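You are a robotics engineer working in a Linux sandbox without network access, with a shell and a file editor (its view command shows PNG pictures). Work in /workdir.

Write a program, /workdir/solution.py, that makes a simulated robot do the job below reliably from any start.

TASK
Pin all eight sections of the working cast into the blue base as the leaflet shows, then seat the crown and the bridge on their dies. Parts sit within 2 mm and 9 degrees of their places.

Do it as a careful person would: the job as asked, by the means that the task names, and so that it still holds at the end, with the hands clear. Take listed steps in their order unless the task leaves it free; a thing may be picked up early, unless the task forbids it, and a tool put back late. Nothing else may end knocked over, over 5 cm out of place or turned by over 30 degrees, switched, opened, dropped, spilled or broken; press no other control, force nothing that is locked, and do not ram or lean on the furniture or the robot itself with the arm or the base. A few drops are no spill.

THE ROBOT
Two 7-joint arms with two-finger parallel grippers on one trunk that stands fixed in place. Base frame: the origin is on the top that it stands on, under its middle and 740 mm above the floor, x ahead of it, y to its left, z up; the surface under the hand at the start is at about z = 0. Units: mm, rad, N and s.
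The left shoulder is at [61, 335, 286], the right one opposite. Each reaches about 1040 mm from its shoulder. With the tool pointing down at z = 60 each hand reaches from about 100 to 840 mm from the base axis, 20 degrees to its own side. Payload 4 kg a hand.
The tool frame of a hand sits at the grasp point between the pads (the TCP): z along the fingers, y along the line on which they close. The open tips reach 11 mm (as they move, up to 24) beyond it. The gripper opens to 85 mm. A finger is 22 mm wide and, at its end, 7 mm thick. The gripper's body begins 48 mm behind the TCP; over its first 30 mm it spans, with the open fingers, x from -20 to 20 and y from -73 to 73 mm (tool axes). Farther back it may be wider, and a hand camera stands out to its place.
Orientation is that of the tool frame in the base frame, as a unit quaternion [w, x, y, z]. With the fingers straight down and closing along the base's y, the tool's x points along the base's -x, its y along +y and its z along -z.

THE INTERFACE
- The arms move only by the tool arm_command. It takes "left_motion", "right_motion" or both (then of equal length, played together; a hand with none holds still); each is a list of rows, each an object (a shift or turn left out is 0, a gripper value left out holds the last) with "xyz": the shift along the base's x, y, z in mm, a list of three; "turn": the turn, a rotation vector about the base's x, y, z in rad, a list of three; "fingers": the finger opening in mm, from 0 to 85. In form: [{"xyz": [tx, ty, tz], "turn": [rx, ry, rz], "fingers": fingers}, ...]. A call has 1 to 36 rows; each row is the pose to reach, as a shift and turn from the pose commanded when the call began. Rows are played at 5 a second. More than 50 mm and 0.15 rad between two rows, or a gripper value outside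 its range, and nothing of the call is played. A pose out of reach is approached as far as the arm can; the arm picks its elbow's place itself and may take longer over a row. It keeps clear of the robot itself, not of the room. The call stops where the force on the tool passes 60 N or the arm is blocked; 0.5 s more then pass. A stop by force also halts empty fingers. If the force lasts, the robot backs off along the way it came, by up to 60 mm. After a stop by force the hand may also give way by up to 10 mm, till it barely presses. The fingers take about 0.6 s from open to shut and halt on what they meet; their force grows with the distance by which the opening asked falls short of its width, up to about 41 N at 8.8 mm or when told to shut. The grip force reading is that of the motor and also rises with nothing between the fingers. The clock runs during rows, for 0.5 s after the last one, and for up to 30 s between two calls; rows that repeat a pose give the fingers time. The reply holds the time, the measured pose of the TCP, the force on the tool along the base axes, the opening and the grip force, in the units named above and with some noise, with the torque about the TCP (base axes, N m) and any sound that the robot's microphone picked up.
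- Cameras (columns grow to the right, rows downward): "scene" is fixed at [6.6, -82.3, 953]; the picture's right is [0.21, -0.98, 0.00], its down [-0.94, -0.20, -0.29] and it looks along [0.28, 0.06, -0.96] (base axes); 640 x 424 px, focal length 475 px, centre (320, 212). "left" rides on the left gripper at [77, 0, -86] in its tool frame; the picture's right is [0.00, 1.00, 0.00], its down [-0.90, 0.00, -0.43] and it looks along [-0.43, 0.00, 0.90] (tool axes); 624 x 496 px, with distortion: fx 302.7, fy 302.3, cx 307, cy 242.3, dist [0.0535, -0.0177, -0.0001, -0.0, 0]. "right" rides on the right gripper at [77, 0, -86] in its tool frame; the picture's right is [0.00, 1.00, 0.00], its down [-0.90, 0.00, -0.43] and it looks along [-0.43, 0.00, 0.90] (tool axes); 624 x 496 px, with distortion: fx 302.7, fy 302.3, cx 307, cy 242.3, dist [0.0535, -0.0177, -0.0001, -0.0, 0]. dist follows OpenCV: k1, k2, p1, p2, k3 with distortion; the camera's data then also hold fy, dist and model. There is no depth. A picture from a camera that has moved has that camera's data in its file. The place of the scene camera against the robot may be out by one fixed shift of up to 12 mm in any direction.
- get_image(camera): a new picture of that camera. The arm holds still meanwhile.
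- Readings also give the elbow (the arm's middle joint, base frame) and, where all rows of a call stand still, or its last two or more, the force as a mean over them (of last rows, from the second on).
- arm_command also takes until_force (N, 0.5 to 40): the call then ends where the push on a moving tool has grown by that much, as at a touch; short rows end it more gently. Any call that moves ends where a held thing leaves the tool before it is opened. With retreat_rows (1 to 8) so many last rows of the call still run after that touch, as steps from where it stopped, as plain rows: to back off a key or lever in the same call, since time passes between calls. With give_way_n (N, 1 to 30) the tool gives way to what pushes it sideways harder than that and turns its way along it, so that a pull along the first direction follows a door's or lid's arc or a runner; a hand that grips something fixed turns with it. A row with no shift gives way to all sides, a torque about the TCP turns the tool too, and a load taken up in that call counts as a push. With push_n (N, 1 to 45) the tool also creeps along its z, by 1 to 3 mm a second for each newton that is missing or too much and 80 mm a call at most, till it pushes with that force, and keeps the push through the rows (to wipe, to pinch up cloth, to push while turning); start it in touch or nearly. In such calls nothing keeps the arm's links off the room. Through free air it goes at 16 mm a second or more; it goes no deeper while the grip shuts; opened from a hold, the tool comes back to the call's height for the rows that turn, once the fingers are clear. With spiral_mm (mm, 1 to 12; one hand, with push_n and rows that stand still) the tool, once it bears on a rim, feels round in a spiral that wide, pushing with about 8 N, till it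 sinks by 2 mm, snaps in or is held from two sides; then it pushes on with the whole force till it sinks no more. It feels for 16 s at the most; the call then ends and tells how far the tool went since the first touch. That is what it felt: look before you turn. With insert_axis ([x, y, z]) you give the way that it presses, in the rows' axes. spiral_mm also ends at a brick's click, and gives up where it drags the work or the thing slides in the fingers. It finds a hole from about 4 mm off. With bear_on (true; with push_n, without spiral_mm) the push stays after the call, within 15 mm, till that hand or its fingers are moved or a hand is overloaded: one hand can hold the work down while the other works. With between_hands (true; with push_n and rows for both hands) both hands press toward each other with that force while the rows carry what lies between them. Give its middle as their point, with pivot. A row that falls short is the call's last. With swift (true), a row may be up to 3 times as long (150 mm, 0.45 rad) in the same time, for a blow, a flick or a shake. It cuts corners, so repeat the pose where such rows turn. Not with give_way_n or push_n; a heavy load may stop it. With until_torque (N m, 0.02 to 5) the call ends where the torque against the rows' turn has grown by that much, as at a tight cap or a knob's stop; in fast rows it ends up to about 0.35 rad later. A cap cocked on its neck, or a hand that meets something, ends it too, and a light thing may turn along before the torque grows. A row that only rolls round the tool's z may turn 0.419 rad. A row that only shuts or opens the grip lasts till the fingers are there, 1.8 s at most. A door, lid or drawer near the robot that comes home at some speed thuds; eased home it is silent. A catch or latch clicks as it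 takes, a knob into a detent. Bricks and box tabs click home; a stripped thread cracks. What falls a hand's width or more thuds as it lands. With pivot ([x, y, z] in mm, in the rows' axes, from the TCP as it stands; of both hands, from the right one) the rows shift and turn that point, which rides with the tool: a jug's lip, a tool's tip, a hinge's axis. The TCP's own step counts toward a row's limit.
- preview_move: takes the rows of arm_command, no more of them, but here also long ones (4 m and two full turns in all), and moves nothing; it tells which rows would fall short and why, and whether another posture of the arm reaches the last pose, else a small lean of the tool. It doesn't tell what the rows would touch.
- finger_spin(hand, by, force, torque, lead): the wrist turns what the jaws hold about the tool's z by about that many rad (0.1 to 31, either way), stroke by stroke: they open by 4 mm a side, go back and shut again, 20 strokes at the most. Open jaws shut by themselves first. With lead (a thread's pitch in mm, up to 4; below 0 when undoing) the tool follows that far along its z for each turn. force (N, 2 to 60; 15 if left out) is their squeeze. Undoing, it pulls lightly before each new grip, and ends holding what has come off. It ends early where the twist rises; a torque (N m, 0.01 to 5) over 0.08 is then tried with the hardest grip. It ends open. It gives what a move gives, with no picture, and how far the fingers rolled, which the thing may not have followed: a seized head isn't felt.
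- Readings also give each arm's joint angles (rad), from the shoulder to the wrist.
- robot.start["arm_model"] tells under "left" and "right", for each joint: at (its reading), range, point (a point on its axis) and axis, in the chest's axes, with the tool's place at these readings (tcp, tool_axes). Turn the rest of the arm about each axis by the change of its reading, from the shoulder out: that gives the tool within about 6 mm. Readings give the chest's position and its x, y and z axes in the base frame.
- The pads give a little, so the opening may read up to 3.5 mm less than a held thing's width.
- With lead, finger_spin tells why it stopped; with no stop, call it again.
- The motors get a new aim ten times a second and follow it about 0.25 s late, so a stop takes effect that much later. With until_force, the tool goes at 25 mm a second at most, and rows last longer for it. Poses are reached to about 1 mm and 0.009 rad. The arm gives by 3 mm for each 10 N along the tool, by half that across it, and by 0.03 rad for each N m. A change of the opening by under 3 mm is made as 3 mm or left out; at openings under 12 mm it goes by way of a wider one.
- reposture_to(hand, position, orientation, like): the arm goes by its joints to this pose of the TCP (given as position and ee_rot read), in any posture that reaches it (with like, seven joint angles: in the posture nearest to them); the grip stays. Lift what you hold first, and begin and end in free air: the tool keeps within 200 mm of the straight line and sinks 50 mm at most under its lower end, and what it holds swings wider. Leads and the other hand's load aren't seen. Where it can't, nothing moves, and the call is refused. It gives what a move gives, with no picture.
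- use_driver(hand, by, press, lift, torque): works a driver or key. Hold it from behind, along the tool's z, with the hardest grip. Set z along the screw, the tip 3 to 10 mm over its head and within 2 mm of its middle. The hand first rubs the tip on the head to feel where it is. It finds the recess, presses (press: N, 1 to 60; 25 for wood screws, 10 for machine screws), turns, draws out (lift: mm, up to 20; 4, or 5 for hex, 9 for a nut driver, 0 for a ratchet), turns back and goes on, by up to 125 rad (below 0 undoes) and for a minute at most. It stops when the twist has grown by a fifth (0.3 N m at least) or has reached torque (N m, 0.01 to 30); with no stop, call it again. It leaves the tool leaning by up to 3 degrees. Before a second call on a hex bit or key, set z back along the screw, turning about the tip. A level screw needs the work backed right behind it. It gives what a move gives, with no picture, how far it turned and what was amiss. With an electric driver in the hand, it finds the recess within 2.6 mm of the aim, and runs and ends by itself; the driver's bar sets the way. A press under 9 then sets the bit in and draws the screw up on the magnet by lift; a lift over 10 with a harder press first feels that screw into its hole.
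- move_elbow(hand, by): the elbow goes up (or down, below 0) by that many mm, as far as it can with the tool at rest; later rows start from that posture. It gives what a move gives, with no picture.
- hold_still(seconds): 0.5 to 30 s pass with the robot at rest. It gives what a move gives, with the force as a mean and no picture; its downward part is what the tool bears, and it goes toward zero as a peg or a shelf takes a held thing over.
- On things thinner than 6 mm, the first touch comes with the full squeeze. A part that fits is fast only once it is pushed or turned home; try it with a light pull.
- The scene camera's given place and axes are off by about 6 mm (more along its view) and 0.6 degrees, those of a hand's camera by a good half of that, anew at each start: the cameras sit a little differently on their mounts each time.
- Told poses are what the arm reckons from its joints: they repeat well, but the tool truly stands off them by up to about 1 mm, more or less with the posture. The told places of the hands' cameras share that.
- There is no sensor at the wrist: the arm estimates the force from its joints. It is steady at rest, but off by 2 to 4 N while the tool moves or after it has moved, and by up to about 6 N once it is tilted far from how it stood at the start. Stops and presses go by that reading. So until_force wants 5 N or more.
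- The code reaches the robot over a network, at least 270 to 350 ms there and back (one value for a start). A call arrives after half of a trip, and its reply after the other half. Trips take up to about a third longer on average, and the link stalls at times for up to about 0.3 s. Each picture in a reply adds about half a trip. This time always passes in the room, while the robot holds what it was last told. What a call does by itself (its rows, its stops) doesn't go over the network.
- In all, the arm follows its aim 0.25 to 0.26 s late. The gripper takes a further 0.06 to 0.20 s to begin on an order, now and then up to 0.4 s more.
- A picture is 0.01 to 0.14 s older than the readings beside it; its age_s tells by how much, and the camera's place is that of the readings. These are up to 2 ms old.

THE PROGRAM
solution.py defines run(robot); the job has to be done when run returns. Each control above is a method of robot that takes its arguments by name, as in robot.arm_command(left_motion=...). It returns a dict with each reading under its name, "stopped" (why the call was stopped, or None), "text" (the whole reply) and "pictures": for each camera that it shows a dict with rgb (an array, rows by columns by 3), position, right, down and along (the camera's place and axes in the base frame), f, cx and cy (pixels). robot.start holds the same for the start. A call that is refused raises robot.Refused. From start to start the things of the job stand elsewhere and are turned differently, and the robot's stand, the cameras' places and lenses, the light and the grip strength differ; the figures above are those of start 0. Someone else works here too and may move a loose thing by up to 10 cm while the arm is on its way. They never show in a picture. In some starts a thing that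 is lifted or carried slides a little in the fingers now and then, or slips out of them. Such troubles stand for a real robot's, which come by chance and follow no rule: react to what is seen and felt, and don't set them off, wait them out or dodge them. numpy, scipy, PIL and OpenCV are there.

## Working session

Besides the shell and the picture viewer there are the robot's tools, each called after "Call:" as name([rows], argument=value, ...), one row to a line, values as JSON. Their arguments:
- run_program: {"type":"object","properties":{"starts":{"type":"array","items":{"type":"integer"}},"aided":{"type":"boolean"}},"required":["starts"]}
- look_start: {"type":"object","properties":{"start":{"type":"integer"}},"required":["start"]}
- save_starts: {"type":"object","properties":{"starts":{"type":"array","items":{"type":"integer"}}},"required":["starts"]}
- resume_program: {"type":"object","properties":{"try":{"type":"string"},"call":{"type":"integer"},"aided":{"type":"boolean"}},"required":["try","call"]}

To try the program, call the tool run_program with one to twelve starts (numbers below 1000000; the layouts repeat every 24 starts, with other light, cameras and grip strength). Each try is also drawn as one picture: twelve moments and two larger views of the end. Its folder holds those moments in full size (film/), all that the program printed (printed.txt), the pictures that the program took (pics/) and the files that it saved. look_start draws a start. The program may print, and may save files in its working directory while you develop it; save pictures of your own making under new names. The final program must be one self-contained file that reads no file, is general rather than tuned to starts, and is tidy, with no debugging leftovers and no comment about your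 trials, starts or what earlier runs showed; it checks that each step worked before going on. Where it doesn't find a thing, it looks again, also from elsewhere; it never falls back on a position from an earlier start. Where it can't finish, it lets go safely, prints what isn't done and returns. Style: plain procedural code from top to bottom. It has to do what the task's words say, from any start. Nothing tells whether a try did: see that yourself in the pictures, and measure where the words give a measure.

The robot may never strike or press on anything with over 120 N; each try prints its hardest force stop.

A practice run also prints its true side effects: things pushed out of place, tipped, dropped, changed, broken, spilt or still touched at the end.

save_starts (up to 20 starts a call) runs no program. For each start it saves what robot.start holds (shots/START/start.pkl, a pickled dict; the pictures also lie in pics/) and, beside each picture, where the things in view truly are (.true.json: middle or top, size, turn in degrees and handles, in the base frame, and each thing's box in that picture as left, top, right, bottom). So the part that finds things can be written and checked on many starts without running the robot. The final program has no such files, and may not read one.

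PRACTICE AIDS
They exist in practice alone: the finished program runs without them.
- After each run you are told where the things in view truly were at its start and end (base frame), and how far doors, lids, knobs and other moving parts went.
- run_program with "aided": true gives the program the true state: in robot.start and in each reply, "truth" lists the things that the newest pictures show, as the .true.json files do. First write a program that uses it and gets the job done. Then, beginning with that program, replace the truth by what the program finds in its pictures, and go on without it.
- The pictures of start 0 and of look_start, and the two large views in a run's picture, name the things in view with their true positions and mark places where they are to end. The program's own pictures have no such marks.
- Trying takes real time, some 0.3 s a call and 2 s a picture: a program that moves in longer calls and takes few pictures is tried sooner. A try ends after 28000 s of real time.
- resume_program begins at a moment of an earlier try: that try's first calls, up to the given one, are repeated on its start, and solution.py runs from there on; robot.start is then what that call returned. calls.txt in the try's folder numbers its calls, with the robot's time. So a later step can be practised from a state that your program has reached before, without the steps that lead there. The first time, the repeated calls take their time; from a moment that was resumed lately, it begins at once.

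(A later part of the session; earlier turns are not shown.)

```bash
cd /workdir && cat src/f_job.py
```

```text
# ---------------------------------------------------------------- moving one part

def sight(hand, name):
    """Measures where the base or a holder stands; if it doesn't show, looks again from higher up."""
    pose = state.aim[hand]
    if locate(look(hand), name):
        return True
    higher = shift(z=120) @ pose
    shown = in_reach(hand, [higher]) and move(hand, [higher]) and locate(look(hand), name)
    return move(hand, [pose]) and shown


def grasp(part, plan, source):
    """Comes down on a part, looking as it goes, and grips it. Gives its pose in the tool's frame, or None."""
    hand, origin = plan.hand, state.where[part.name]
    for gap, back in (70, 36), (plan.width + PLAY, 0):
        fingers(hand, gap)
        if origin:
            shown, seen = sight(hand, origin), home(part, origin)
        else:
            seen, share = fit_loose([look(hand)], part, source, (1, 1, 0.6, 0.01, 0.01, 0.02))
            trace('refit', (seen - source)[:3, 3], round(share, 2))
            shown, seen = back == 0 or share > 0.25, seen if share > 0.4 else source
        if not shown or distance(source, seen) > 15:
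            return None
        source = seen
        fingers(hand, plan.width + PLAY)
        before = source @ plan.grip @ shift(z=-36)
        move(hand, [at_height(before, state.aim[hand][2, 3] - 5) if back else before @ shift(z=5)])
        if lower(hand, source @ plan.grip @ shift(z=-back), step=5) > 1.5:
            move(hand, [before @ shift(z=-15)], step=15)
            return None
    state.where[part.name], state.last = None, source
    fingers(hand, plan.width + 2)
    fingers(hand, plan.width - 3.4)
    state.loaded = True
    if not holding(hand):
        let_go(hand, plan.width)
        return None
    held = inverse(plan.grip)
    held[[0, 2], 3] = (inverse(tool(hand)) @ source)[[0, 2], 3]
    return held


def let_go(hand, width):
    """Opens the fingers gently and draws them back."""
    state.loaded = False
    fingers(hand, width + 1.5)
    fingers(hand, width + 6)
    move(hand, [state.aim[hand] @ shift(z=-40)], step=15)


def carry(hand, goal):
    """Takes a held part to a pose. Tells whether it got there, still held."""
    for _ in range(3):
        here = state.aim[hand]
        over_it = distance(here, at_height(goal, here[2, 3])) < 3 and angle(here, goal) < 0.15
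        path = [goal] if over_it else route(hand, here, goal)[1]
        arrived = bool(path) and move(hand, path)
        if not holding(hand):
            return False
        if arrived:
            return True
    return False


def show_held(part, hand, held, name):
    """Takes a picture of a held part, if the arm allows with the bare middle of the base behind it."""
    pose = state.aim[hand]
    eye, middle = (pose @ state.mount[hand])[:3, 3], centre_of(part, pose @ held)
    behind = eye + (middle - eye) * (eye[2] - BASE_TOP) / (eye[2] - middle[2])
    step = (state.place['base'][:3, 3] - behind) * (1, 1, 0)
    for share in (1, 0.5) if name == 'base' and np.linalg.norm(step) < 90 else ():
        goal = shift(*share * step) @ pose
        if np.isfinite(strain(hand, [goal])) and in_reach(hand, [goal, pose]):
            move(hand, [goal])
            break
    return look(hand)


def free_step(part, hand, held):
    """The shift that sets a held part down on a bare spot of the base, or None."""
    base, pose = state.place['base'], state.aim[hand]
    points = moved(pose @ held, np.vstack(part.bodies + part.pins))
    feet = points[points[:, 2] < points[:, 2].min() + 1.5]
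    tips = moved(pose, box((0, 0, tip_reach(finger_gap(hand))), (22, finger_gap(hand) + 16, 0)))
    standing = KDTree(np.vstack([moved(home(other, 'base'), other.skin)[:, :2] for other in parts_on('base')]
                                + [base[:2, 3] + (200, 0)]))
    holes = KDTree(moved(base, list(HOLES.values()))[:, :2])
    best = 1.5, None
    for spot in lattice(24, 30, 3):
        step = moved(base, (*spot, 0)) - (*feet[:, :2].mean(0), feet[:, 2].min())
        room = min(standing.query((np.vstack([points, tips]) + step)[:, :2])[0].min(),
                   holes.query((feet + step)[:, :2])[0].min() - 3,
                   *[cv2.pointPolygonTest(BASE_RIM, tuple(foot[:2]), True) for foot in moved(inverse(base), feet + step)])
        if room > best[0]:
            best = room, shift(*step)
    return best[1]


def feel_depth(part, hand, held):
    """Touches the base with a held part to learn how deep it sits, which pictures don't tell well."""
    pose, step = state.aim[hand], free_step(part, hand, held)
    ray = centre_of(part, pose @ held) - (pose @ state.mount[hand])[:3, 3]
    if step is None or ray[2] > -0.5 * np.linalg.norm(ray):
        return held
    over = at_height(step @ pose, pose[2, 3])
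    if not in_reach(hand, [over, step @ pose]) or not move(hand, [over]):
        return held
    felt = [lower(hand, shift(z=-5) @ step @ pose, step=1) - 5]
    while len(felt) < 4 and (len(felt) < 2 or abs(felt[-1] - felt[-2]) > 0.7):
        move(hand, [shift(z=5) @ state.aim[hand]])
        felt.append(lower(hand, shift(z=-5) @ step @ pose, step=0.7) - 5)
    trace('felt', np.round(felt, 1))
    move(hand, [over, pose])
    return inverse(pose) @ shift(*-ray * felt[-1] / ray[2]) @ pose @ held if -4 < felt[-1] < 12 else held


def insert(part, hand, held, width, name):
    """Puts a held part into the base or into its holder and lets go. Tells whether it did."""
    beside = [np.sign(other.teeth[0] - part.teeth[0]) for other in parts_on('base')
              if name == 'base' and np.abs(np.subtract.outer(other.teeth, part.teeth)).min() == 1]
    away = -0.45 * sum(beside)
    # Pushed into its holder the wrong way round, a pin would wedge and take the holder along; so it drops in.
    end = 6.5 if part.pins and name != 'base' else -2
    for count, aside in enumerate([(away, 0), (away + 0.6, 0), (away - 0.6, 0), (0, 0),
                                   (1.4, 0), (-1.4, 0), (0, 1.3), (0, -1.3)]):
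        if not carry(hand, shift(z=44) @ home(part, name) @ inverse(held)):
            return False
        view = show_held(part, hand, held, name)
        if not holding(hand) or abs(finger_gap(hand) - width) > 2:
            return False
        seen = fit_held(view, part, held)
        locate(view, name, [moved(view.tool @ seen, body) for body in part.bodies])
        slid = np.linalg.norm(centre_of(part, seen) - centre_of(part, held))
        if name == 'base' and (slid > 0.9 or count == 2):
            seen = fit_held(view, part, feel_depth(part, hand, seen))
        held = seen
        move(hand, [at_height(home(part, name) @ inverse(held), state.aim[hand][2, 3]),
                    shift(z=30) @ home(part, name) @ inverse(held)])
        view = look(hand)
        if not locate(view, name, [moved(view.tool @ held, body) for body in part.bodies]):
            sight(hand, name)
        goal = home(part, name) @ shift(*aside) @ inverse(held)
        if distance(goal, at_height(state.aim[hand], goal[2, 3])) > 10:
            continue
        move(hand, [shift(z=part.reach + 16) @ goal])
        left = lower(hand, shift(z=end) @ goal, step=1) + end
        trace('LEFT', part.name, np.round(aside, 2), round(left, 1), moved(inverse(goal @ held), (tool(hand) @ held)[:3, 3]))
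        if left < part.reach - 1.6 and holding(hand):
            let_go(hand, finger_gap(hand))
            return True
        move(hand, [shift(z=44) @ goal], step=15)
    return False


def check_seat(part, hand, name):
    """Looks whether a part that was just let go is home; in doubt, from several sides."""
    fingers(hand, 70)
    view = look(hand)
    locate(view, name)
    state.last = home(part, name)
    if (sitting([view], part, name) > 0.08
            or sitting([view] + views_round(centre_of(part, state.last)), part, name) > 0):
        state.where[part.name] = name
    else:
        state.misfit = state.last
        trace('NOT SEATED')


def on_table(part, pose):
    """A pose turned like the given one in which a part touches the table with its centre over the origin."""
    lowest = moved(pose, part.whole)[:, 2].min()
    return shift(*-centre_of(part, pose)[:2], -lowest) @ pose


def set_down(part, hand, held, pose):
    """Lays a held part down in a pose or, if the arm can't get there, on what lies under the hand."""
    goal = pose @ inverse(held)
    if holding(hand) and not carry(hand, shift(z=30) @ goal):
        goal = at_height(state.aim[hand], goal[2, 3])
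    state.last = at_height(tool(hand) @ held, 0)
    if holding(hand):
        lower(hand, shift(z=-4) @ goal, step=1.5)
        let_go(hand, finger_gap(hand))
    else:
        state.misses += 1
        trace('LOST', state.last[:3, 3])


def approach(plan, source, onward):
    """Takes a plan's hand over the part, if the robot can go on from there to grip it and along a path."""
    hand, start = plan.hand, source @ plan.grip
    before = start @ shift(z=-36)
    trace('plan', round(plan.cost, 2), plan.hand, plan.grip[:3, 2], plan.grip[:3, 3], round(plan.width, 1), plan.drop)
    over = min((shift(z=z) @ before for z in (64, 48, 32, 16)), key=lambda pose: np.floor(strain(hand, [pose])))
    known = len(state.refused[hand])
    if travel(hand, over, [before, start] + onward, plan.width + PLAY):
        state.busy = hand
        return True
    if len(state.refused[hand]) == known:
        state.refused[hand].append(start)
    return False


def take(part, holds, source, target):
    """Brings a hand to a part and grips it. Gives the plan followed and the part's pose in the tool's frame, or Nones."""
    for _ in range(6):
        ways = plans(holds, source, target)
        if not ways:
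            break
        plan = ways[state.misses // 2 % len(ways)]
        if approach(plan, source, plan.path):
            return plan, grasp(part, plan, source)
    return None, None


def transfer(part, source, name, target=None, holds=None):
    """Takes a part to the base, to its holder or, with no name, to a pose on the table.

    Tells whether there was a way to try. Whatever happens, the hand ends empty.
    """
    origin = state.where[part.name]
    target = home(part, name) if name else target
    plan, held = take(part, holds or grips(part, source, target), source, target)
    if held is None:
        state.misses += plan is not None
        return plan is not None
    hand, lifted = plan.hand, shift(z=16 if source[2, 2] > 0.8 else 4) @ state.aim[plan.hand]
    move(hand, [lifted] if origin else [lifted, lifted @ shift(z=-25)], step=8)
    state.misfit = None
    for goal in (name, origin) if name else ():
        if goal and holding(hand) and insert(part, hand, held, plan.width, goal):
            check_seat(part, hand, goal)
            return True
    if name and holding(hand):
        # It doesn't fit the way it is held, so it has to be looked at and taken anew.
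        state.misfit, target = source, shift(*free_spots()[0]) @ on_table(part, source)
    set_down(part, hand, held, target)
    return True


# ---------------------------------------------------------------- when a part is hard to reach, or has fallen

HARD = 4.3  # a plan that costs more needs a steeply slanting hand or passes close by something
HAUL = 43  # a holder is slid this far, once at the most


def elbow_room(points):
    """How far points on the table lie from the robot's mast and columns, and from the leaflet."""
    x, y, _ = moved(inverse(state.place['leaflet']), points).T
    off_robot = [np.hypot(*(points - foot).T[:2]) - radius for foot, _, radius in robot_rods('left')[2:]]
    return np.min(off_robot + [np.maximum(-y, np.abs(x) - 210)], 0)


def troubles(name, poses):
    """How hard it would be to fetch each part of a holder in its turn, if the holder stood in each of these poses."""
    place, where, costs = state.place[name], dict(state.where), []
    for part in PARTS:
        if where[part.name] == name:
            target = home(part, 'base')
            holds = grips(part, home(part, name), target)
            for pose in poses:
                state.place[name] = pose
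                map_obstacles(without=part)
                cramp = max(0, 2.8 - elbow_room(home(part, name)[None, :3, 3])[0] / 30)
                costs.append(min(effort(holds, home(part, name), target), 8) + cramp)
            state.place[name] = place
        state.where[part.name] = 'base'
    state.where = where
    return np.reshape(costs, (-1, len(poses)))


def haul(name):
    """Slides a holder a little, by a part that stands in it, to bring its parts into reach. Tells whether it did."""
    if name in state.hauled:
        return False
    others = KDTree(np.vstack([moved(state.place[other], SKIN[other]) for other in SKIN if other != name]))
    place = state.place[name]
    poses = [shift(HAUL * np.cos(way), HAUL * np.sin(way)) @ place @ turn(z=yaw)
             for way in np.radians(range(0, 360, 45)) for yaw in (0, 0.25, -0.25)]
    rims = [moved(pose, SKIN[name]) for pose in poses]
    poses = [pose for pose, rim in zip(poses, rims) if min(others.query(rim)[0].min(), elbow_room(rim).min()) > 10]
    if not poses:
        return False
    costs = (troubles(name, poses) ** 2).sum(0) + [25 * angle(pose, place) for pose in poses]
    for part in sorted(parts_on(name), key=lambda part: -len(part.pins)):
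        # On a single pin the holder may swivel, which takes its middle farther.
        step = between(place, poses[costs.argmin()], 1 if len(part.pins) > 1 else 0.8) @ inverse(place)
        source = home(part, name)
        for plan in plans(grips(part, source, source, may_drop=False), source, source)[:4]:
            hand, end = plan.hand, step @ source @ plan.grip
            trace('HAUL', name, (step @ place - place)[:2, 3], round(yaw_of(step), 2), part.name)
            if np.isfinite(strain(hand, [end])) and approach(plan, source, [end]):
                gripped = grasp(part, plan, source) is not None
                if gripped:
                    move(hand, [step @ state.aim[hand]], step=4)
                    let_go(hand, finger_gap(hand))
                    state.place[name] = step @ state.place[name]
                    state.hauled.append(name)
                state.where[part.name] = name
                move(hand, [shift(z=50) @ state.aim[hand]])
                return sight(hand, name) and gripped
    return False


def find(part):
    """Searches for a part, first round where it last was. Gives its pose, or None."""
    for middle in [centre_of(part, state.last)] + [state.place[name][:3, 3] for name in SKIN]:
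        for spot in stray_spots(views_round(middle, rise=170), part, middle) + [centre_of(part, home(part, 'base'))]:
            views = views_round(spot)
            pose = loose_pose(views, part, spot)
            for name in part.holder, 'base':
                seat = home(part, name)
                there = pose is not None and distance(pose @ part.centre, seat @ part.centre) < 1.5 and pose[2, 2] > 0.98
                if there or (np.hypot(*(centre_of(part, seat) - spot)[:2]) < 15 and sitting(views, part, name) > 0):
                    state.where[part.name] = name
                    return seat
            if pose is not None:
                # The crown looks alike after half a turn; the lesser turn since it was last known is the likelier.
                twins = [pose, pose @ turn(z=np.pi)] if part.name == 'crown' else [pose]
                state.last = min(twins, key=lambda twin: angle(twin, state.last))
                return state.last
    return None


def free_spots():
    """A few places with room all round, on the strip of the table where the base and the holders stand."""
    strip = lattice(440, 180, 20) - (0, 60)
    points = moved(state.place['base'], np.c_[strip, np.full(len(strip), -BASE_TOP)])
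    room = np.minimum(state.obstacles.query(points)[0], elbow_room(points) - 40).clip(max=70)
    score = room - 0.15 * np.hypot(points[:, 0] - 330, np.maximum(np.abs(points[:, 1]) - 250, 0))
    spots = []
    while len(spots) < 5:
        spots.append(points[score.argmax()])
        score[np.linalg.norm(points - spots[-1], axis=1) < 110] = -np.inf
    return spots


def steady_rests(part):
    """The ways in which a part stays lying when it is laid down a little askew, all clearly different."""
    corners, found = hull_of(part, part.bodies), []
    tilts = [turn(0.26 * np.cos(way), 0.26 * np.sin(way)) for way in np.radians(range(0, 360, 30))]
    rises = [(min(-moved(tilt @ pose, corners)[:, 2].min() + (tilt @ pose)[2, 3] for tilt in tilts) - pose[2, 3], pose)
             for pose in rests(part)]
    for rise, pose in sorted(rises, key=lambda item: -item[0]):
        if rise > 0.05 and all(pose[2, :3] @ other[2, :3] < 0.85 for other in found):
            found.append(on_table(part, pose @ inverse(part.centre)))
    return found


def stagings(part, lying, spots):
    """Poses on free spots for a part that lies in a certain way, and how hard it is to stand it up from each."""
    poses = [level(*spot, yaw) @ lying for spot in spots for yaw in np.radians(range(0, 360, 45))]
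    costs = np.full(len(poses), np.inf)
    for name in 'base', part.holder:
        target = home(part, name)
        holds = [hold for hold in grips(part, poses[0], target) if any(
            np.isfinite(strain(hand, [target @ hold.grip @ turn(z=flip)])) for hand in HANDS for flip in (0, np.pi))]
        costs = np.minimum(costs, [effort(holds, pose, target) for pose in poses])
    return poses, costs


def tipped(part, pose):
    """A lying section raised till it nearly stands on its pins. Let go like that, it falls back."""
    axis = np.cross(pose[:3, 2], (0, 0, 1))
    return shift(*centre_of(part, pose)[:2]) @ on_table(part, turn(*1.29 * axis) @ pose)


def relay(part, source):
    """Lays a part on a free spot, turned so that it can be stood up from there, or nearer to that.

    Tells whether there was a way to try.
    """
    ways, spots = steady_rests(part), free_spots()
    staged = [stagings(part, lying, spots) for lying in ways]
    nearest = max(ways, key=lambda lying: lying[2, :3] @ source[2, :3])
    options = [(40, None, None)]
    for lying, (poses, costs) in zip(ways, staged):
        detour = min(later.min() + 12 - 6 * lying[2, :3] @ other[2, :3] for other, (_, later) in zip(ways, staged))
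        detour += 5 * sum(lying[2, :3] @ old[2, :3] > 0.85 for old in state.laid + [source])
        if part.pins and lying[2, :3] @ source[2, :3] < -0.8:
            poses = [tipped(part, pose) for pose in poses]
        holds = grips(part, source, poses[0], may_drop=False, rough=lying is nearest)
        for cost, pose in sorted(zip(np.minimum(costs, detour), poses), key=lambda item: item[0]) if holds else ():
            fresh = all(distance(pose, old) > 30 or angle(pose, old) > 0.4 for old in state.laid)
            if fresh and cost + holds[0].cost < min(total for total, _, _ in options):
                options.append((cost + effort(holds, source, pose), pose, holds))
    for total, pose, holds in sorted(options, key=lambda option: option[0])[:3]:
        trace('RELAY', round(total, 2), pose is not None and (pose[:3, 3].round(), pose[2, :3].round(1)), np.array([min(costs) for _, costs in staged]))
        if total < 40 and transfer(part, source, None, pose, holds):
            state.laid.append(pose)
            return True
    return False


def sweeps(part, source):
    """Strokes of the shut fingers that push a loose part out of a narrow place: cost, hand and poses, easiest first."""
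    map_obstacles()
    points = moved(source, part.whole[::5])
    tips = skin([box((0, 0, -19), (22, 15, 38))], 3)
    floor = HOLDER_TOP * (points[:, 2].min() > HOLDER_TOP - 3)
    found = []
    for yaw in np.radians(range(0, 360, 15)):
        way = level(*points.mean(0)[:2], floor, yaw)
        rooms = np.array([state.obstacles.query(points + along * way[:3, 0])[0] for along in range(0, 41, 5)])
        rubbing, room = (rooms < 1.2).mean(1), rooms[-1].min()
        if rubbing.max() > rubbing[0] + 0.05 or room < 6:
            continue
        ahead, across, _ = moved(inverse(way), points).T
        for aside, lean, spin in product(range(-16, 17, 2), (0, 0.15, -0.15, 0.3, -0.3, 0.5, -0.5), range(2)):
            tip = shift(y=aside) @ turn(x=lean) @ turn(z=spin * np.pi / 2) @ DOWN
            x, y, z = moved(tip, tips).T
            low = y[z < z.min() + 6]
            lane = (across > low.min() - 2) & (across < low.max() + 2)
            if lane.mean() < 0.25:
                continue
            stroke = [way @ shift(ahead[lane].min() - x.max() + along, 0, 1.5 - z.min()) @ tip for along in range(-3, 38, 5)]
            if all(state.obstacles.query(moved(pose, tips), distance_upper_bound=1.4)[0].min() > 2 for pose in stroke):
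                for hand, flip in product(state.camera_fix, (0, np.pi)):
                    poses = [pose @ turn(z=flip) @ shift(z=-tip_reach(0)) for pose in stroke[::4]]
                    cost = strain(hand, poses) + abs(lean) - 2 * lane.mean() + 10 / room + 10 * rubbing.max()
                    found.append((cost, hand, poses))
    return sorted([item for item in found if np.isfinite(item[0])], key=lambda item: item[0])


def sweep(part, source):
    """Pushes a part that can't be gripped where it lies into the open. Tells whether there was a way to try."""
    for _, hand, poses in sweeps(part, source)[:40:5]:
        above = [pose @ shift(z=-100) for pose in poses]
        trace('SWEEP', hand, poses[0][:3, 3], poses[-1][:3, 3], poses[0][:3, 2])
        if travel(hand, above[0], poses + above[-1:], 0):
            fingers(hand, 0)
            if lower(hand, poses[0], step=3) < 1.5:
                lower(hand, poses[-1], force=10, step=1.5)
            move(hand, [state.aim[hand] @ shift(z=-100)], step=15)
            state.busy, state.laid = hand, []
            return True
    return False


# ---------------------------------------------------------------- the job

def fit_in(part):
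    """Brings a part to its seat in the base from wherever it is. Tells whether it ends there."""
    state.misses, state.misfit, state.laid = 0, None, []
    for _ in range(12):
        origin = state.where[part.name]
        source = home(part, origin) if origin else find(part)
        origin = state.where[part.name]
        if origin == 'base' or source is None:
            break
        # A part that lies on its side is first stood up in its holder.
        names = ['base'] if origin else ['base', part.holder] if source[2, 2] > 0.8 else [part.holder, 'base']
        if not (any(transfer(part, source, name) for name in names) or (origin and haul(origin))
                or relay(part, source) or (not origin and sweep(part, source))):
            break
    return state.where[part.name] == 'base'


def begin(robot):
    state.robot, state.reply = robot, robot.start
    state.limits = {hand: np.array(robot.start['arm_model'][hand]['range']) for hand in HANDS}
    state.aim = {hand: tool(hand) for hand in HANDS}
    state.asked = {hand: 85 for hand in HANDS}
    state.mount = {hand: inverse(tool(hand)) @ camera_pose(robot.start['pictures'][hand]) for hand in HANDS}
    state.where = {part.name: part.holder for part in PARTS}
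    state.refused = {hand: [] for hand in HANDS}
    state.camera_fix, state.busy, state.loaded, state.hauled = {}, None, False, []


def prepare():
    """Readies the hands' cameras, that of the hand nearer to the base last, and brings cramped holders into reach."""
    map_obstacles()
    for hand in sorted(HANDS, key=lambda hand: SIDE[hand] * state.place['base'][1, 3]):
        calibrate(hand)
    for name in HOLDERS:
        if troubles(name, [state.place[name]]).max() > HARD:
            haul(name)


def fit_all(parts):
    """Seats parts in turn, looks at the result from several sides, and tries once more with what isn't home."""
    for part in parts:
        trace('=====', part.name)
        fit_in(part)
    trace('=====', 'end')
    views = views_round(state.place['base'][:3, 3])
    for part in parts:
        if state.where[part.name] == 'base':
            state.where[part.name], state.last = None, home(part, 'base')
            trace('final', round(sitting(views, part, 'base'), 2))
            if sitting(views, part, 'base') > -0.03:
                state.where[part.name] = 'base'
        fit_in(part)


def run(robot):
    begin(robot)
    if not survey():
        print('Not done: the base, the holders and the leaflet were not all found.')
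        return
    prepare()
    fit_all([part for part in PARTS if part.kind != 'cap'])
    pinned = {tooth for part in parts_on('base') for tooth in part.teeth}
    fit_all([part for part in PARTS if part.kind == 'cap' and pinned.issuperset(part.teeth)])
    for hand in HANDS:
        park(hand)
    missing = [part.name for part in PARTS if state.where[part.name] != 'base']
    print('Not seated: ' + ', '.join(missing) if missing else 'All sections, the bridge and the crown are seated.')
```

```bash
cd /workdir && cat src/d_motion.py src/e_job.py src/z_dev.py
```

```text
# ---------------------------------------------------------------- the arms

HANDS = 'left', 'right'
SIDE = {'left': 1, 'right': -1}
DOWN = np.diag([-1.0, 1, -1, 1])
LOW = 92  # at this height a hand and its load clear a holder
CARRY = 136  # at this height a hand and its load clear the cast
HIGH = 380  # above everything on the table

# Balls (x, y, z, radius) in the tool's frame: those that cover the hand behind its fingertips,
# and the fuller ones that the robot keeps clear of itself.
HAND_BALLS = np.array([(0, 24, -25, 17), (0, -24, -25, 17), (0, 38, -62, 26), (0, -38, -62, 26),
                       (0, 0, -100, 42), (-45, 0, -105, 26), (82, 0, -98, 24), (62, 0, -160, 36),
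                       (0, 0, -160, 46), (0, 0, -230, 50), (0, 0, -310, 60)], float)
GUARD_BALLS = np.array([(0, 32, -36, 47), (0, -32, -36, 47), (0, 0, -91, 44), (-46, 0, -109, 21), (87, 0, -95, 16),
                        (52, 0, -156, 47), (0, 0, -154, 47), (0, 0, -231, 36), (0, 0, -328, 41)], float)


def robot_rods(hand):
    """Rods (one end, other end, radius) for the camera mast, the other, parked arm, the columns and the mast's foot."""
    other = -330 * SIDE[hand]
    rods = [((-3, 0, 39), (-181, 0, 948), 23), ((60, other, 286), (105, 1.2 * other, 700), 63)]
    for y in 330, -330:
        rods += [((60, y, 0), (60, y, 150), 41), ((60, y, 190), (60, y, 286), 64)]
    return rods + [((2, 0, 0), (2, 0, 60), 30)]


def tool(hand):
    """The measured pose of a hand."""
    pose = shift(*state.reply[hand + '_position'])
    pose[:3, :3] = Rotation.from_quat(np.roll(state.reply[hand + '_ee_rot'], -1)).as_matrix()
    return pose


def finger_gap(hand):
    return state.reply[hand + '_finger_gap']


def solve_arm(hand, goal):
    """Joint angles that reach a pose with the elbow straight up, or None."""
    upper, fore, side = 421.0, 314.5, SIDE[hand]
    x, y, z = moved(goal, (0, 0, -309.5)) - (60, 330 * side, 286)
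    bend = (x * x + y * y + z * z - upper ** 2 - fore ** 2) / (2 * upper * fore)
    if abs(bend) > 0.99:
        return None
    elbow, bearing = np.arccos(bend), np.arctan2(y, x)
    shoulder = np.arctan2(np.hypot(x, y), z) - np.arctan2(fore * np.sin(elbow), upper + fore * bend)
    wrist = (turn(z=bearing) @ turn(y=shoulder + elbow)).T @ goal
    way = 1 if abs(np.arctan2(wrist[1, 2], wrist[0, 2])) < 2 else -1
    return np.array([-side * bearing, shoulder, 0, elbow, side * np.arctan2(way * wrist[1, 2], way * wrist[0, 2]),
                     way * np.arccos(wrist[2, 2].clip(-1, 1)), side * np.arctan2(-way * wrist[2, 1], way * wrist[2, 0])])


def map_obstacles(without=None):
    """Gathers points on all that stands on the work place, for the tests of clearance."""
    points = [moved(state.place[name], SKIN[name]) for name in SKIN]
    points += [moved(state.place['leaflet'], LEAFLET_FOOT), moved(state.place['base'], FENCE)]
    points += [moved(home(part, name), part.skin) for name in SKIN for part in parts_on(name) if part is not without]
    state.obstacles = KDTree(np.vstack(points))


def clearance(hand, pose):
    """How far the hand, behind its fingertips, stays from the things and from the robot itself."""
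    balls = moved(pose, HAND_BALLS[:, :3])
    on_leaflet = moved(inverse(state.place['leaflet']), balls)
    off_leaflet = np.max([on_leaflet @ (0, -np.cos(LEAFLET_LEAN), np.sin(LEAFLET_LEAN)),
                          np.abs(on_leaflet[:, 0]) - 210, balls[:, 2] - 255], 0) - 15
    off_things = state.obstacles.query(balls, distance_upper_bound=80)[0]
    room = np.min([balls[:, 2] - 2, off_leaflet, off_things - 2] - HAND_BALLS[:, 3])
    balls = moved(pose, GUARD_BALLS[:, :3])
    for one, other, radius in robot_rods(hand):
        rod = np.subtract(other, one)
        nearest = one + np.clip((balls - one) @ rod / (rod @ rod), 0, 1)[:, None] * rod
        room = min(room, np.min(np.linalg.norm(balls - nearest, axis=1) - radius - GUARD_BALLS[:, 3]))
    return room


def strain(hand, path):
    """How near a path comes to obstacles and joint limits: 0 is easy, infinity impossible."""
    worst, before = 0.0, None
    limits = state.limits[hand]
    for pose in path:
        barred = any(distance(pose, other) < 15 and angle(pose, other) < 0.2 for other in state.refused[hand])
        room = 0 if barred else clearance(hand, pose)
        joints = solve_arm(hand, pose) if room > 0 else None
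        if joints is None or (before is not None and np.abs(joints - before).max() > 2):
            return np.inf
        spare = np.minimum(joints - limits[:, 0], limits[:, 1] - joints)
        if spare.min() < 0.015:
            return np.inf
        tight = [1 - room / 12, 1 - spare[6] / 0.7, 1 - spare.min() / 0.06, 1 - joints[3] / 0.6]
        worst, before = max(worst, np.maximum(tight, 0).sum()), joints
    return worst


def heading(pose):
    """The turn of the line on which the fingers close."""
    return np.arctan2(pose[1, 1], pose[0, 1])


def crossing(first, last, swing, bow):
    """Poses on the way from one to another that swing round the upright by so much and bow aside by so much."""
    way = (last - first)[:2, 3]
    aside = bow * np.array([-way[1], way[0]]) / (np.linalg.norm(way) + 1)
    last = last.copy()
    last[:3, :3] = turn(z=-swing)[:3, :3] @ last[:3, :3]
    path = []
    for share in np.linspace(0, 1, 3 + 3 * bool(bow) + int(abs(swing) / 0.8 + distance(first, last) / 90)):
        path.append(shift(*aside * np.sin(np.pi * share)) @ between(first, last, share))
        path[-1][:3, :3] = turn(z=share * swing)[:3, :3] @ path[-1][:3, :3]
    return path


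def route(hand, start, goal):
    """The easiest way up, across and down from one pose to another: its strain and its poses."""
    best = np.inf, None
    short = wrapped(heading(goal) - heading(start))
    for z, bow in (CARRY, 0), (200, 0), (CARRY, 45), (CARRY, -45), (260, 0), (200, 60), (200, -60):
        detour = (z - CARRY) / 200 + abs(bow) / 120
        z = max(z, min(start[2, 3], goal[2, 3]))
        for swing in short, short - 2 * np.pi * np.sign(short):
            if best[0] > detour + 0.3:
                path = crossing(at_height(start, z), at_height(goal, z), swing, bow) + [goal]
                if bow:
                    path[0], path[-2] = (at_height(pose, max(pose[2, 3], LOW)) for pose in (start, goal))
                best = min(best, (detour + strain(hand, [start] + path), path), key=lambda item: item[0])
    return best


def as_row(start, pose, gap=None):
    row = {'xyz': (pose - start)[:3, 3].tolist(), 'turn': rotation_vector(pose @ inverse(start)).tolist()}
    return row if gap is None else dict(row, fingers=float(gap))


def send(hand, poses, gap=None, **options):
    """Plays poses as one call. Gives why the call stopped early, or None."""
    rows = [as_row(state.aim[hand], pose, gap) for pose in poses]
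    state.reply = state.robot.arm_command(**{hand + '_motion': rows}, **options)
    state.aim[hand] = poses[-1]
    trace_move(hand, poses[-1])
    return state.reply['stopped']


def steps_to(start, goal, step):
    count = max(distance(start, goal) / step, angle(start, goal) / 0.14)
    return [between(start, goal, share) for share in np.linspace(0, 1, 2 + int(count))[1:]]


def move(hand, path, step=40):
    """Moves through free air along a list of poses. Tells whether the hand got there."""
    poses = [state.aim[hand]]
    for pose in path:
        if not np.allclose(pose, poses[-1], atol=0.005):
            poses += steps_to(poses[-1], pose, step)
    poses = poses[1:] + [path[-1]]
    stopped = None
    while poses and not stopped:
        stopped, poses = send(hand, poses[:21]), poses[21:]
    miss = distance(tool(hand), path[-1])
    # Small misses are the joints' play and average out; large ones mean that the aim has changed.
    state.aim[hand] = tool(hand) if stopped or miss > 1.5 else between(path[-1], tool(hand), 0.3)
    return not stopped and miss < 6 and angle(tool(hand), path[-1]) < 0.04


def lower(hand, goal, force=7, step=2.0):
    """Goes straight on to a pose but stops at a touch. Gives the length of the way that is left."""
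    start = state.aim[hand]
    length = distance(start, goal)
    stopped = send(hand, steps_to(start, goal, max(step, length / 34)), until_force=force)
    way = (goal - start)[:3, 3] / length
    left = (goal - tool(hand))[:3, 3] @ way
    if stopped:
        state.aim[hand] = shift(*-left * way) @ goal
    return left


def fingers(hand, gap):
    if abs(gap - state.asked[hand]) > 0.1:
        state.asked[hand] = gap
        send(hand, [state.aim[hand]], gap)


def holding(hand):
    """Whether a part is between the fingers. A grip that has gone slack is first tightened."""
    while state.loaded and finger_gap(hand) < state.asked[hand] + 1.3:
        state.loaded = state.asked[hand] > 3
        fingers(hand, max(min(state.asked[hand], finger_gap(hand)) - 3.4, 0))
    return state.loaded


def in_reach(hand, path, gap=None, final=False):
    """Asks the robot whether it can follow a path from where the hand is.

    Poses that it refuses for its own body's sake, or when no better posture is left to try, are remembered.
    """
    rows = [as_row(state.aim[hand], pose, gap) for pose in path]
    text = state.robot.preview_move(**{hand + '_motion': rows})['text']
    trace('preview', text[:200] if 'fall short' in text else 'ok')
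    if final or 'body' in text:
        for numbers in re.findall(r'fall short: row ([\d, ]+)', text):
            state.refused[hand] += [path[int(number) - 1] for number in re.findall(r'\d+', numbers)]
    return 'fall short' not in text


def aloft(hand, pose):
    """An upright pose above everything, as nearly over a given one as the arm reaches."""
    shoulder = np.array([60, 330 * SIDE[hand]])
    out = pose[:2, 3] - shoulder
    place = shoulder + out * np.clip(np.linalg.norm(out), 220, 520) / np.linalg.norm(out)
    return level(*place, max(HIGH, pose[2, 3]), heading(pose) - np.pi / 2) @ DOWN


def swing_to(hand, goal):
    """Lifts the hand above everything, takes it across by its joints and lets it down to a pose."""
    if tool(hand)[2, 3] < HIGH - 30:
        here = state.aim[hand]
        move(hand, [at_height(here, max(CARRY, here[2, 3])), aloft(hand, here)])
    over = aloft(hand, goal)
    joints = solve_arm(hand, over)
    if joints is None or tool(hand)[2, 3] < HIGH - 45:
        return False
    try:
        state.reply = state.robot.reposture_to(
            hand=hand, position=over[:3, 3].tolist(), like=joints.tolist(),
            orientation=np.roll(Rotation.from_matrix(over[:3, :3]).as_quat(), 1).tolist())
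    except state.robot.Refused as why:
        trace('refused', hand, over[:3, 3], why)
        return False
    arrived = not state.reply['stopped'] and distance(tool(hand), over) < 6
    state.aim[hand] = over if arrived else tool(hand)
    trace_move(hand, over)
    if not arrived or np.allclose(goal, over):
        return arrived
    path = route(hand, over, goal)[1] if goal[2, 3] < HIGH else [goal]
    return bool(path) and in_reach(hand, path, final=True) and move(hand, path)


def park(hand):
    if SIDE[hand] * tool(hand)[1, 3] < 600:
        swing_to(hand, shift(280, 660 * SIDE[hand], HIGH) @ DOWN)


def travel(hand, goal, onward=(), gap=None):
    """Takes a hand to a pose from which it can follow an onward path, with the other hand out of the way."""
    park('left' if hand == 'right' else 'right')
    if state.aim[hand][2, 3] < HIGH - 30 or distance(state.aim[hand], aloft(hand, goal)) < 100:
        path = route(hand, state.aim[hand], goal)[1]
        if path and in_reach(hand, path + list(onward), gap) and move(hand, path):
            return True
    return swing_to(hand, goal) and (not onward or in_reach(hand, onward, gap, final=True))


# ---------------------------------------------------------------- the survey

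def survey():
    """Finds the base, the leaflet and both holders from high up. Tells whether it did."""
    views = []
    order = HANDS if tool('left')[1, 3] + tool('right')[1, 3] < 0 else HANDS[::-1]
    for x, y in (250, 170), (300, 330), (220, 150):
        for hand in order:
            over = shift(x, y * SIDE[hand], 420)
            if swing_to(hand, over @ DOWN):
                for lean in 0, 0.35:
                    move(hand, [over @ turn(y=lean) @ DOWN])
                    views.append(look(hand))
        if not views:
            continue
        found = {'base': search(views, base_pattern(), doubt=180), 'leaflet': search(views, leaflet_pattern())}
        holders = {name: search(views, holder_pattern(name)) for name in HOLDERS}
        surer, other = sorted(holders, key=lambda name: -holders[name][0])
        found[surer] = holders[surer]
        found[other] = search(views, holder_pattern(other), avoid=[holders[surer][1]])
        trace('survey', {k: (round(float(s), 2), p[:2, 3].round(), round(np.degrees(yaw_of(p)))) for k, (s, p) in found.items()})
        if min(score for score, _ in found.values()) > 0.4:
            state.place = {name: pose for name, (_, pose) in found.items()}
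            state.place['base'] = at_height(state.place['base'], BASE_TOP)
            return True
    return False


def stands(hand, point, count, rise=0):
    """Poses, well apart, from which the hand's camera has a clear view of a point."""
    poses = []
    for back, up in (0, 74), (0, 120), (70, 120), (0, 170), (140, 170):
        for yaw in np.radians(np.arange(0, 360, 30)) if len(poses) <= count else ():
            pose = level(*point[:2], max(point[2] + up + rise, up + 40), yaw) @ shift(x=-back) @ DOWN
            eye = (pose @ state.mount[hand])[:3, 3]
            blocked = not rise and any(hidden(point[None] + (0, 0, 1), eye, body)[0] for body in supports())
            if not blocked and strain(hand, [pose]) < 0.7:
                poses.append(pose)
    poses.sort(key=lambda pose: solve_arm(hand, pose)[6])
    return [poses[round(n)] for n in np.linspace(0, len(poses) - 1, min(count, len(poses)))]


def views_from(hand, poses):
    views = []
    for pose in poses:
        if travel(hand, shift(z=max(CARRY - pose[2, 3], 0)) @ pose):
            fingers(hand, 85)
            if move(hand, [pose]):
                views.append(look(hand))
    return views


def calibrate(hand):
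    """Views the base from all round to learn how the hand's camera sits. Without that a hand isn't used."""
    for rise in 0, 45, 90:
        poses = stands(hand, state.place['base'][:3, 3], 4, rise)
        result = fit_camera(views_from(hand, [shift(z=110) @ pose for pose in poses[:1]] + poses))
        trace('calibration', hand, result and (result[0], result[1][:3, 3], np.degrees(yaw_of(result[1])), result[2]))
        if result and result[2] < 0.25:
            state.camera_fix[hand], state.place['base'] = result[:2]
            state.busy = hand
            return


def views_round(point, rise=0):
    """Pictures of a point from three sides, taken with the busy hand if it can, and lined up on the base."""
    map_obstacles()
    views = []
    for hand in sorted(state.camera_fix, key=lambda hand: hand != state.busy):
        poses = stands(hand, point, 3, rise)
        if len(views) < 2 and poses:
            views += views_from(hand, poses)
            state.busy = hand
    for view in views:
        view.camera = state.place['base'] @ inverse(base_seen(view)) @ view.camera
    return views


# ---------------------------------------------------------------- choosing a grip

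PLAY = 8  # the fingers open by this much more than a part's width
ASIDES = np.arange(-13.5, 13.6, 0.75)


def finger_depths(frame, middle, width):
    """How far along a frame's z open fingers can go before they touch, for each shift along its x."""
    near = state.obstacles.data[state.obstacles.query_ball_point(frame[:3, 3], 60)]
    table = np.c_[frame[:2, 3] + lattice(45, 45, 1.5), np.full(61 ** 2, -0.7)]
    x, y, z = moved(inverse(frame), np.vstack([near, table])).T
    out = np.abs(y - middle) - width / 2
    # The soft pads slide a little way past what they only brush; the fingers' backs slope outward.
    z = np.where(out > -0.3, z + 3 * np.maximum(1 - out, 0) + 2 * np.maximum(out - PLAY / 2 - 8, 0), np.inf)
    return np.array([z[np.abs(x - aside) < 11.6].min(initial=np.inf) for aside in ASIDES])


def flush(part, grip, width):
    """A grip turned about the part's upright so that both pads lie flat on what is between them, and its width."""
    x, _, z = moved(inverse(grip), part.skin).T
    inside = part.skin[(np.abs(x) < 11) & (z < tip_reach(width))]
    trials = [shift(*inside.mean(0)) @ turn(z=yaw) @ shift(*-inside.mean(0)) @ grip for yaw in SWIVELS]
    grip = min(trials, key=lambda trial: round(np.ptp(moved(inverse(trial), inside)[:, 1]), 1))
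    across = moved(inverse(grip), inside)[:, 1]
    return grip @ shift(y=(across.min() + across.max()) / 2), np.ptp(across)


def wobble(part, grip, width):
    """How much narrower a part gets between the pads by twisting a little. The squeeze would make it do so."""
    points = moved(inverse(grip), part.whole)
    points = points[(np.abs(points[:, 0]) < 11) & (points[:, 2] < tip_reach(width))]
    twisted = points @ loft((0.07, 0.07, 1, 0))[:, (0, 2, 1)].T / np.hypot(1, 0.07)
    return np.ptp(points[:, 1]) - np.ptp(twisted, axis=0).min()


def best_grip(part, frame, on_sides, source, target, may_drop):
    """The best place for the pads when the tool is turned like a frame of the part, or None.

    Pads that don't lie on its broad sides have to reach well past the points that they press.
    Where neighbours stop the fingers, the part is let go above its target and drops home.
    """
    points = moved(inverse(frame), part.skin if on_sides else part.whole)
    middle, width, _ = pinch(points)
    past = 1 + (part.kind == 'cap') if on_sides else 7
    widest = points[np.abs(points[:, 1] - middle) > width / 2 - 0.25]
    deepest = np.minimum(finger_depths(source @ frame, middle, width) - 2, widest[:, 2].max() + past)
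    options = []
    for drop in np.linspace(0, part.reach - 2.6, 4 if may_drop else 1):
        depths = finger_depths(shift(z=drop) @ target @ frame, middle, width) - (0 if drop else 1.5)
        for aside, depth in zip(ASIDES, np.minimum(deepest, depths)):
            y, span, area = pinch(points, aside, depth) if on_sides else pinch(points, aside, depth - 1, 9)
            if area > (10 if on_sides else 1) and abs(span - width) < 0.5:
                cost = 12 / np.sqrt(area + 3 * (not on_sides)) + 0.7 * drop / part.reach + 0.015 * abs(aside)
                options.append(SimpleNamespace(cost=cost, width=span, drop=drop,
                                               grip=frame @ shift(aside, y, depth - tip_reach(span))))
    best = None
    for option in sorted(options, key=lambda option: option.cost)[:60:3]:
        if best is None or option.cost < best.cost:
            if on_sides:
                option.grip, option.width = flush(part, option.grip, option.width)
            option.wobble = max(wobble(part, option.grip, option.width) - 0.2, 0)
            option.cost += 6 * option.wobble
            best = option if best is None or option.cost < best.cost else best
    return best


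def grips(part, source, target, may_drop=True, rough=False):
    """Ways to hold a part that suit two poses of it, best first. In a rough grip it may twist."""
    map_obstacles(without=part)
    lines = [(part.middle, 0, 8), (part.middle @ turn(z=np.pi / 2), 1, 8)]
    lines += [(inverse(source) @ level(*centre_of(part, source), yaw), 2, 16) for yaw in np.radians(range(0, 180 * rough, 15))]
    found = []
    for line, extra, step in lines:
        for tilt in np.radians(range(-176, 177, step)):
            frame = line @ turn(y=tilt) @ DOWN
            leans = np.arccos([-(pose @ frame)[2, 2].clip(-1, 1) for pose in (source, target)])
            grip = best_grip(part, frame, not extra, source, target, may_drop) if leans.max() < 1.25 else None
            if grip and (rough or grip.wobble < 0.1):
                grip.cost += 2 * np.linalg.norm(leans) + extra
                found.append(grip)
    return sorted(found, key=lambda grip: grip.cost)


def plans(holds, source, target, count=4):
    """Ways to carry a part from one pose to another in one of these grips, easiest first."""
    found = []
    for hold in holds:
        if len(found) >= count and hold.cost > min(plan.cost for plan in found):
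            break
        for hand in state.camera_fix:
            for grip in hold.grip, hold.grip @ turn(z=np.pi):
                if all(np.isfinite(strain(hand, [pose @ grip])) for pose in (target, source)):
                    cost, path = route(hand, source @ grip, shift(z=hold.drop) @ target @ grip)
                    if path:
                        found.append(SimpleNamespace(cost=hold.cost + cost + 0.6 * (hand != state.busy), hand=hand,
                                                     grip=grip, width=hold.width, drop=hold.drop, path=path))
    return sorted(found, key=lambda plan: plan.cost)


def effort(holds, source, target):
    return min([plan.cost for plan in plans(holds, source, target, 1)] + [np.inf])

import pickle, traceback, time
np.set_printoptions(precision=2, suppress=True, linewidth=200)
LOG = []; SHOTS = []
def trace(*a):
    LOG.append('%6.1f ' % state.reply['clock'] + ' '.join(str(x) for x in a))
def trace_move(hand, goal):
    r = state.reply; t = tool(hand); why = r['stopped'] or ''
    why = 'TOUCH' if 'as much as was asked' in why else why[:110]
    heard = [l for l in r['text'].split('\n') if 'heard' in l]
    trace('    mv', hand[0], t[:3, 3].round(1), (t - goal)[:3, 3].round(1), 'F', r[hand + '_force'], 'gap', r[hand + '_finger_gap'], r[hand + '_grasp_force'], why, heard or '')
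_look = look
def look(hand):
    import sys
    r = state.robot.get_image(camera=hand); v = make_view(hand, r['pictures'][hand])
    SHOTS.append(dict(hand=hand, picture=r['pictures'][hand], reply={k: x for k, x in state.reply.items() if k not in ('pictures', 'truth')}, truth=r.get('truth'), by=sys._getframe(1).f_code.co_name,
                      part=getattr(sys._getframe(1).f_locals.get('part'), 'name', None), held=sys._getframe(1).f_locals.get('held'),
                      state=pickle.loads(pickle.dumps({k: x for k, x in vars(state).items() if k not in ('robot', 'reply', 'obstacles')}))))
    trace('    pic', len(SHOTS) - 1)
    return v
_run = run
def run(robot):
    t = time.process_time()
    try:
        _run(robot)
    except Exception:
        LOG.append(traceback.format_exc()); print('CRASH', traceback.format_exc()[-400:])
    finally:
        trace('cpu', round(time.process_time() - t))
        open('log.txt', 'w').write('\n'.join(LOG) + '\n')
        pickle.dump(SHOTS, open('shots.pkl', 'wb'))
```

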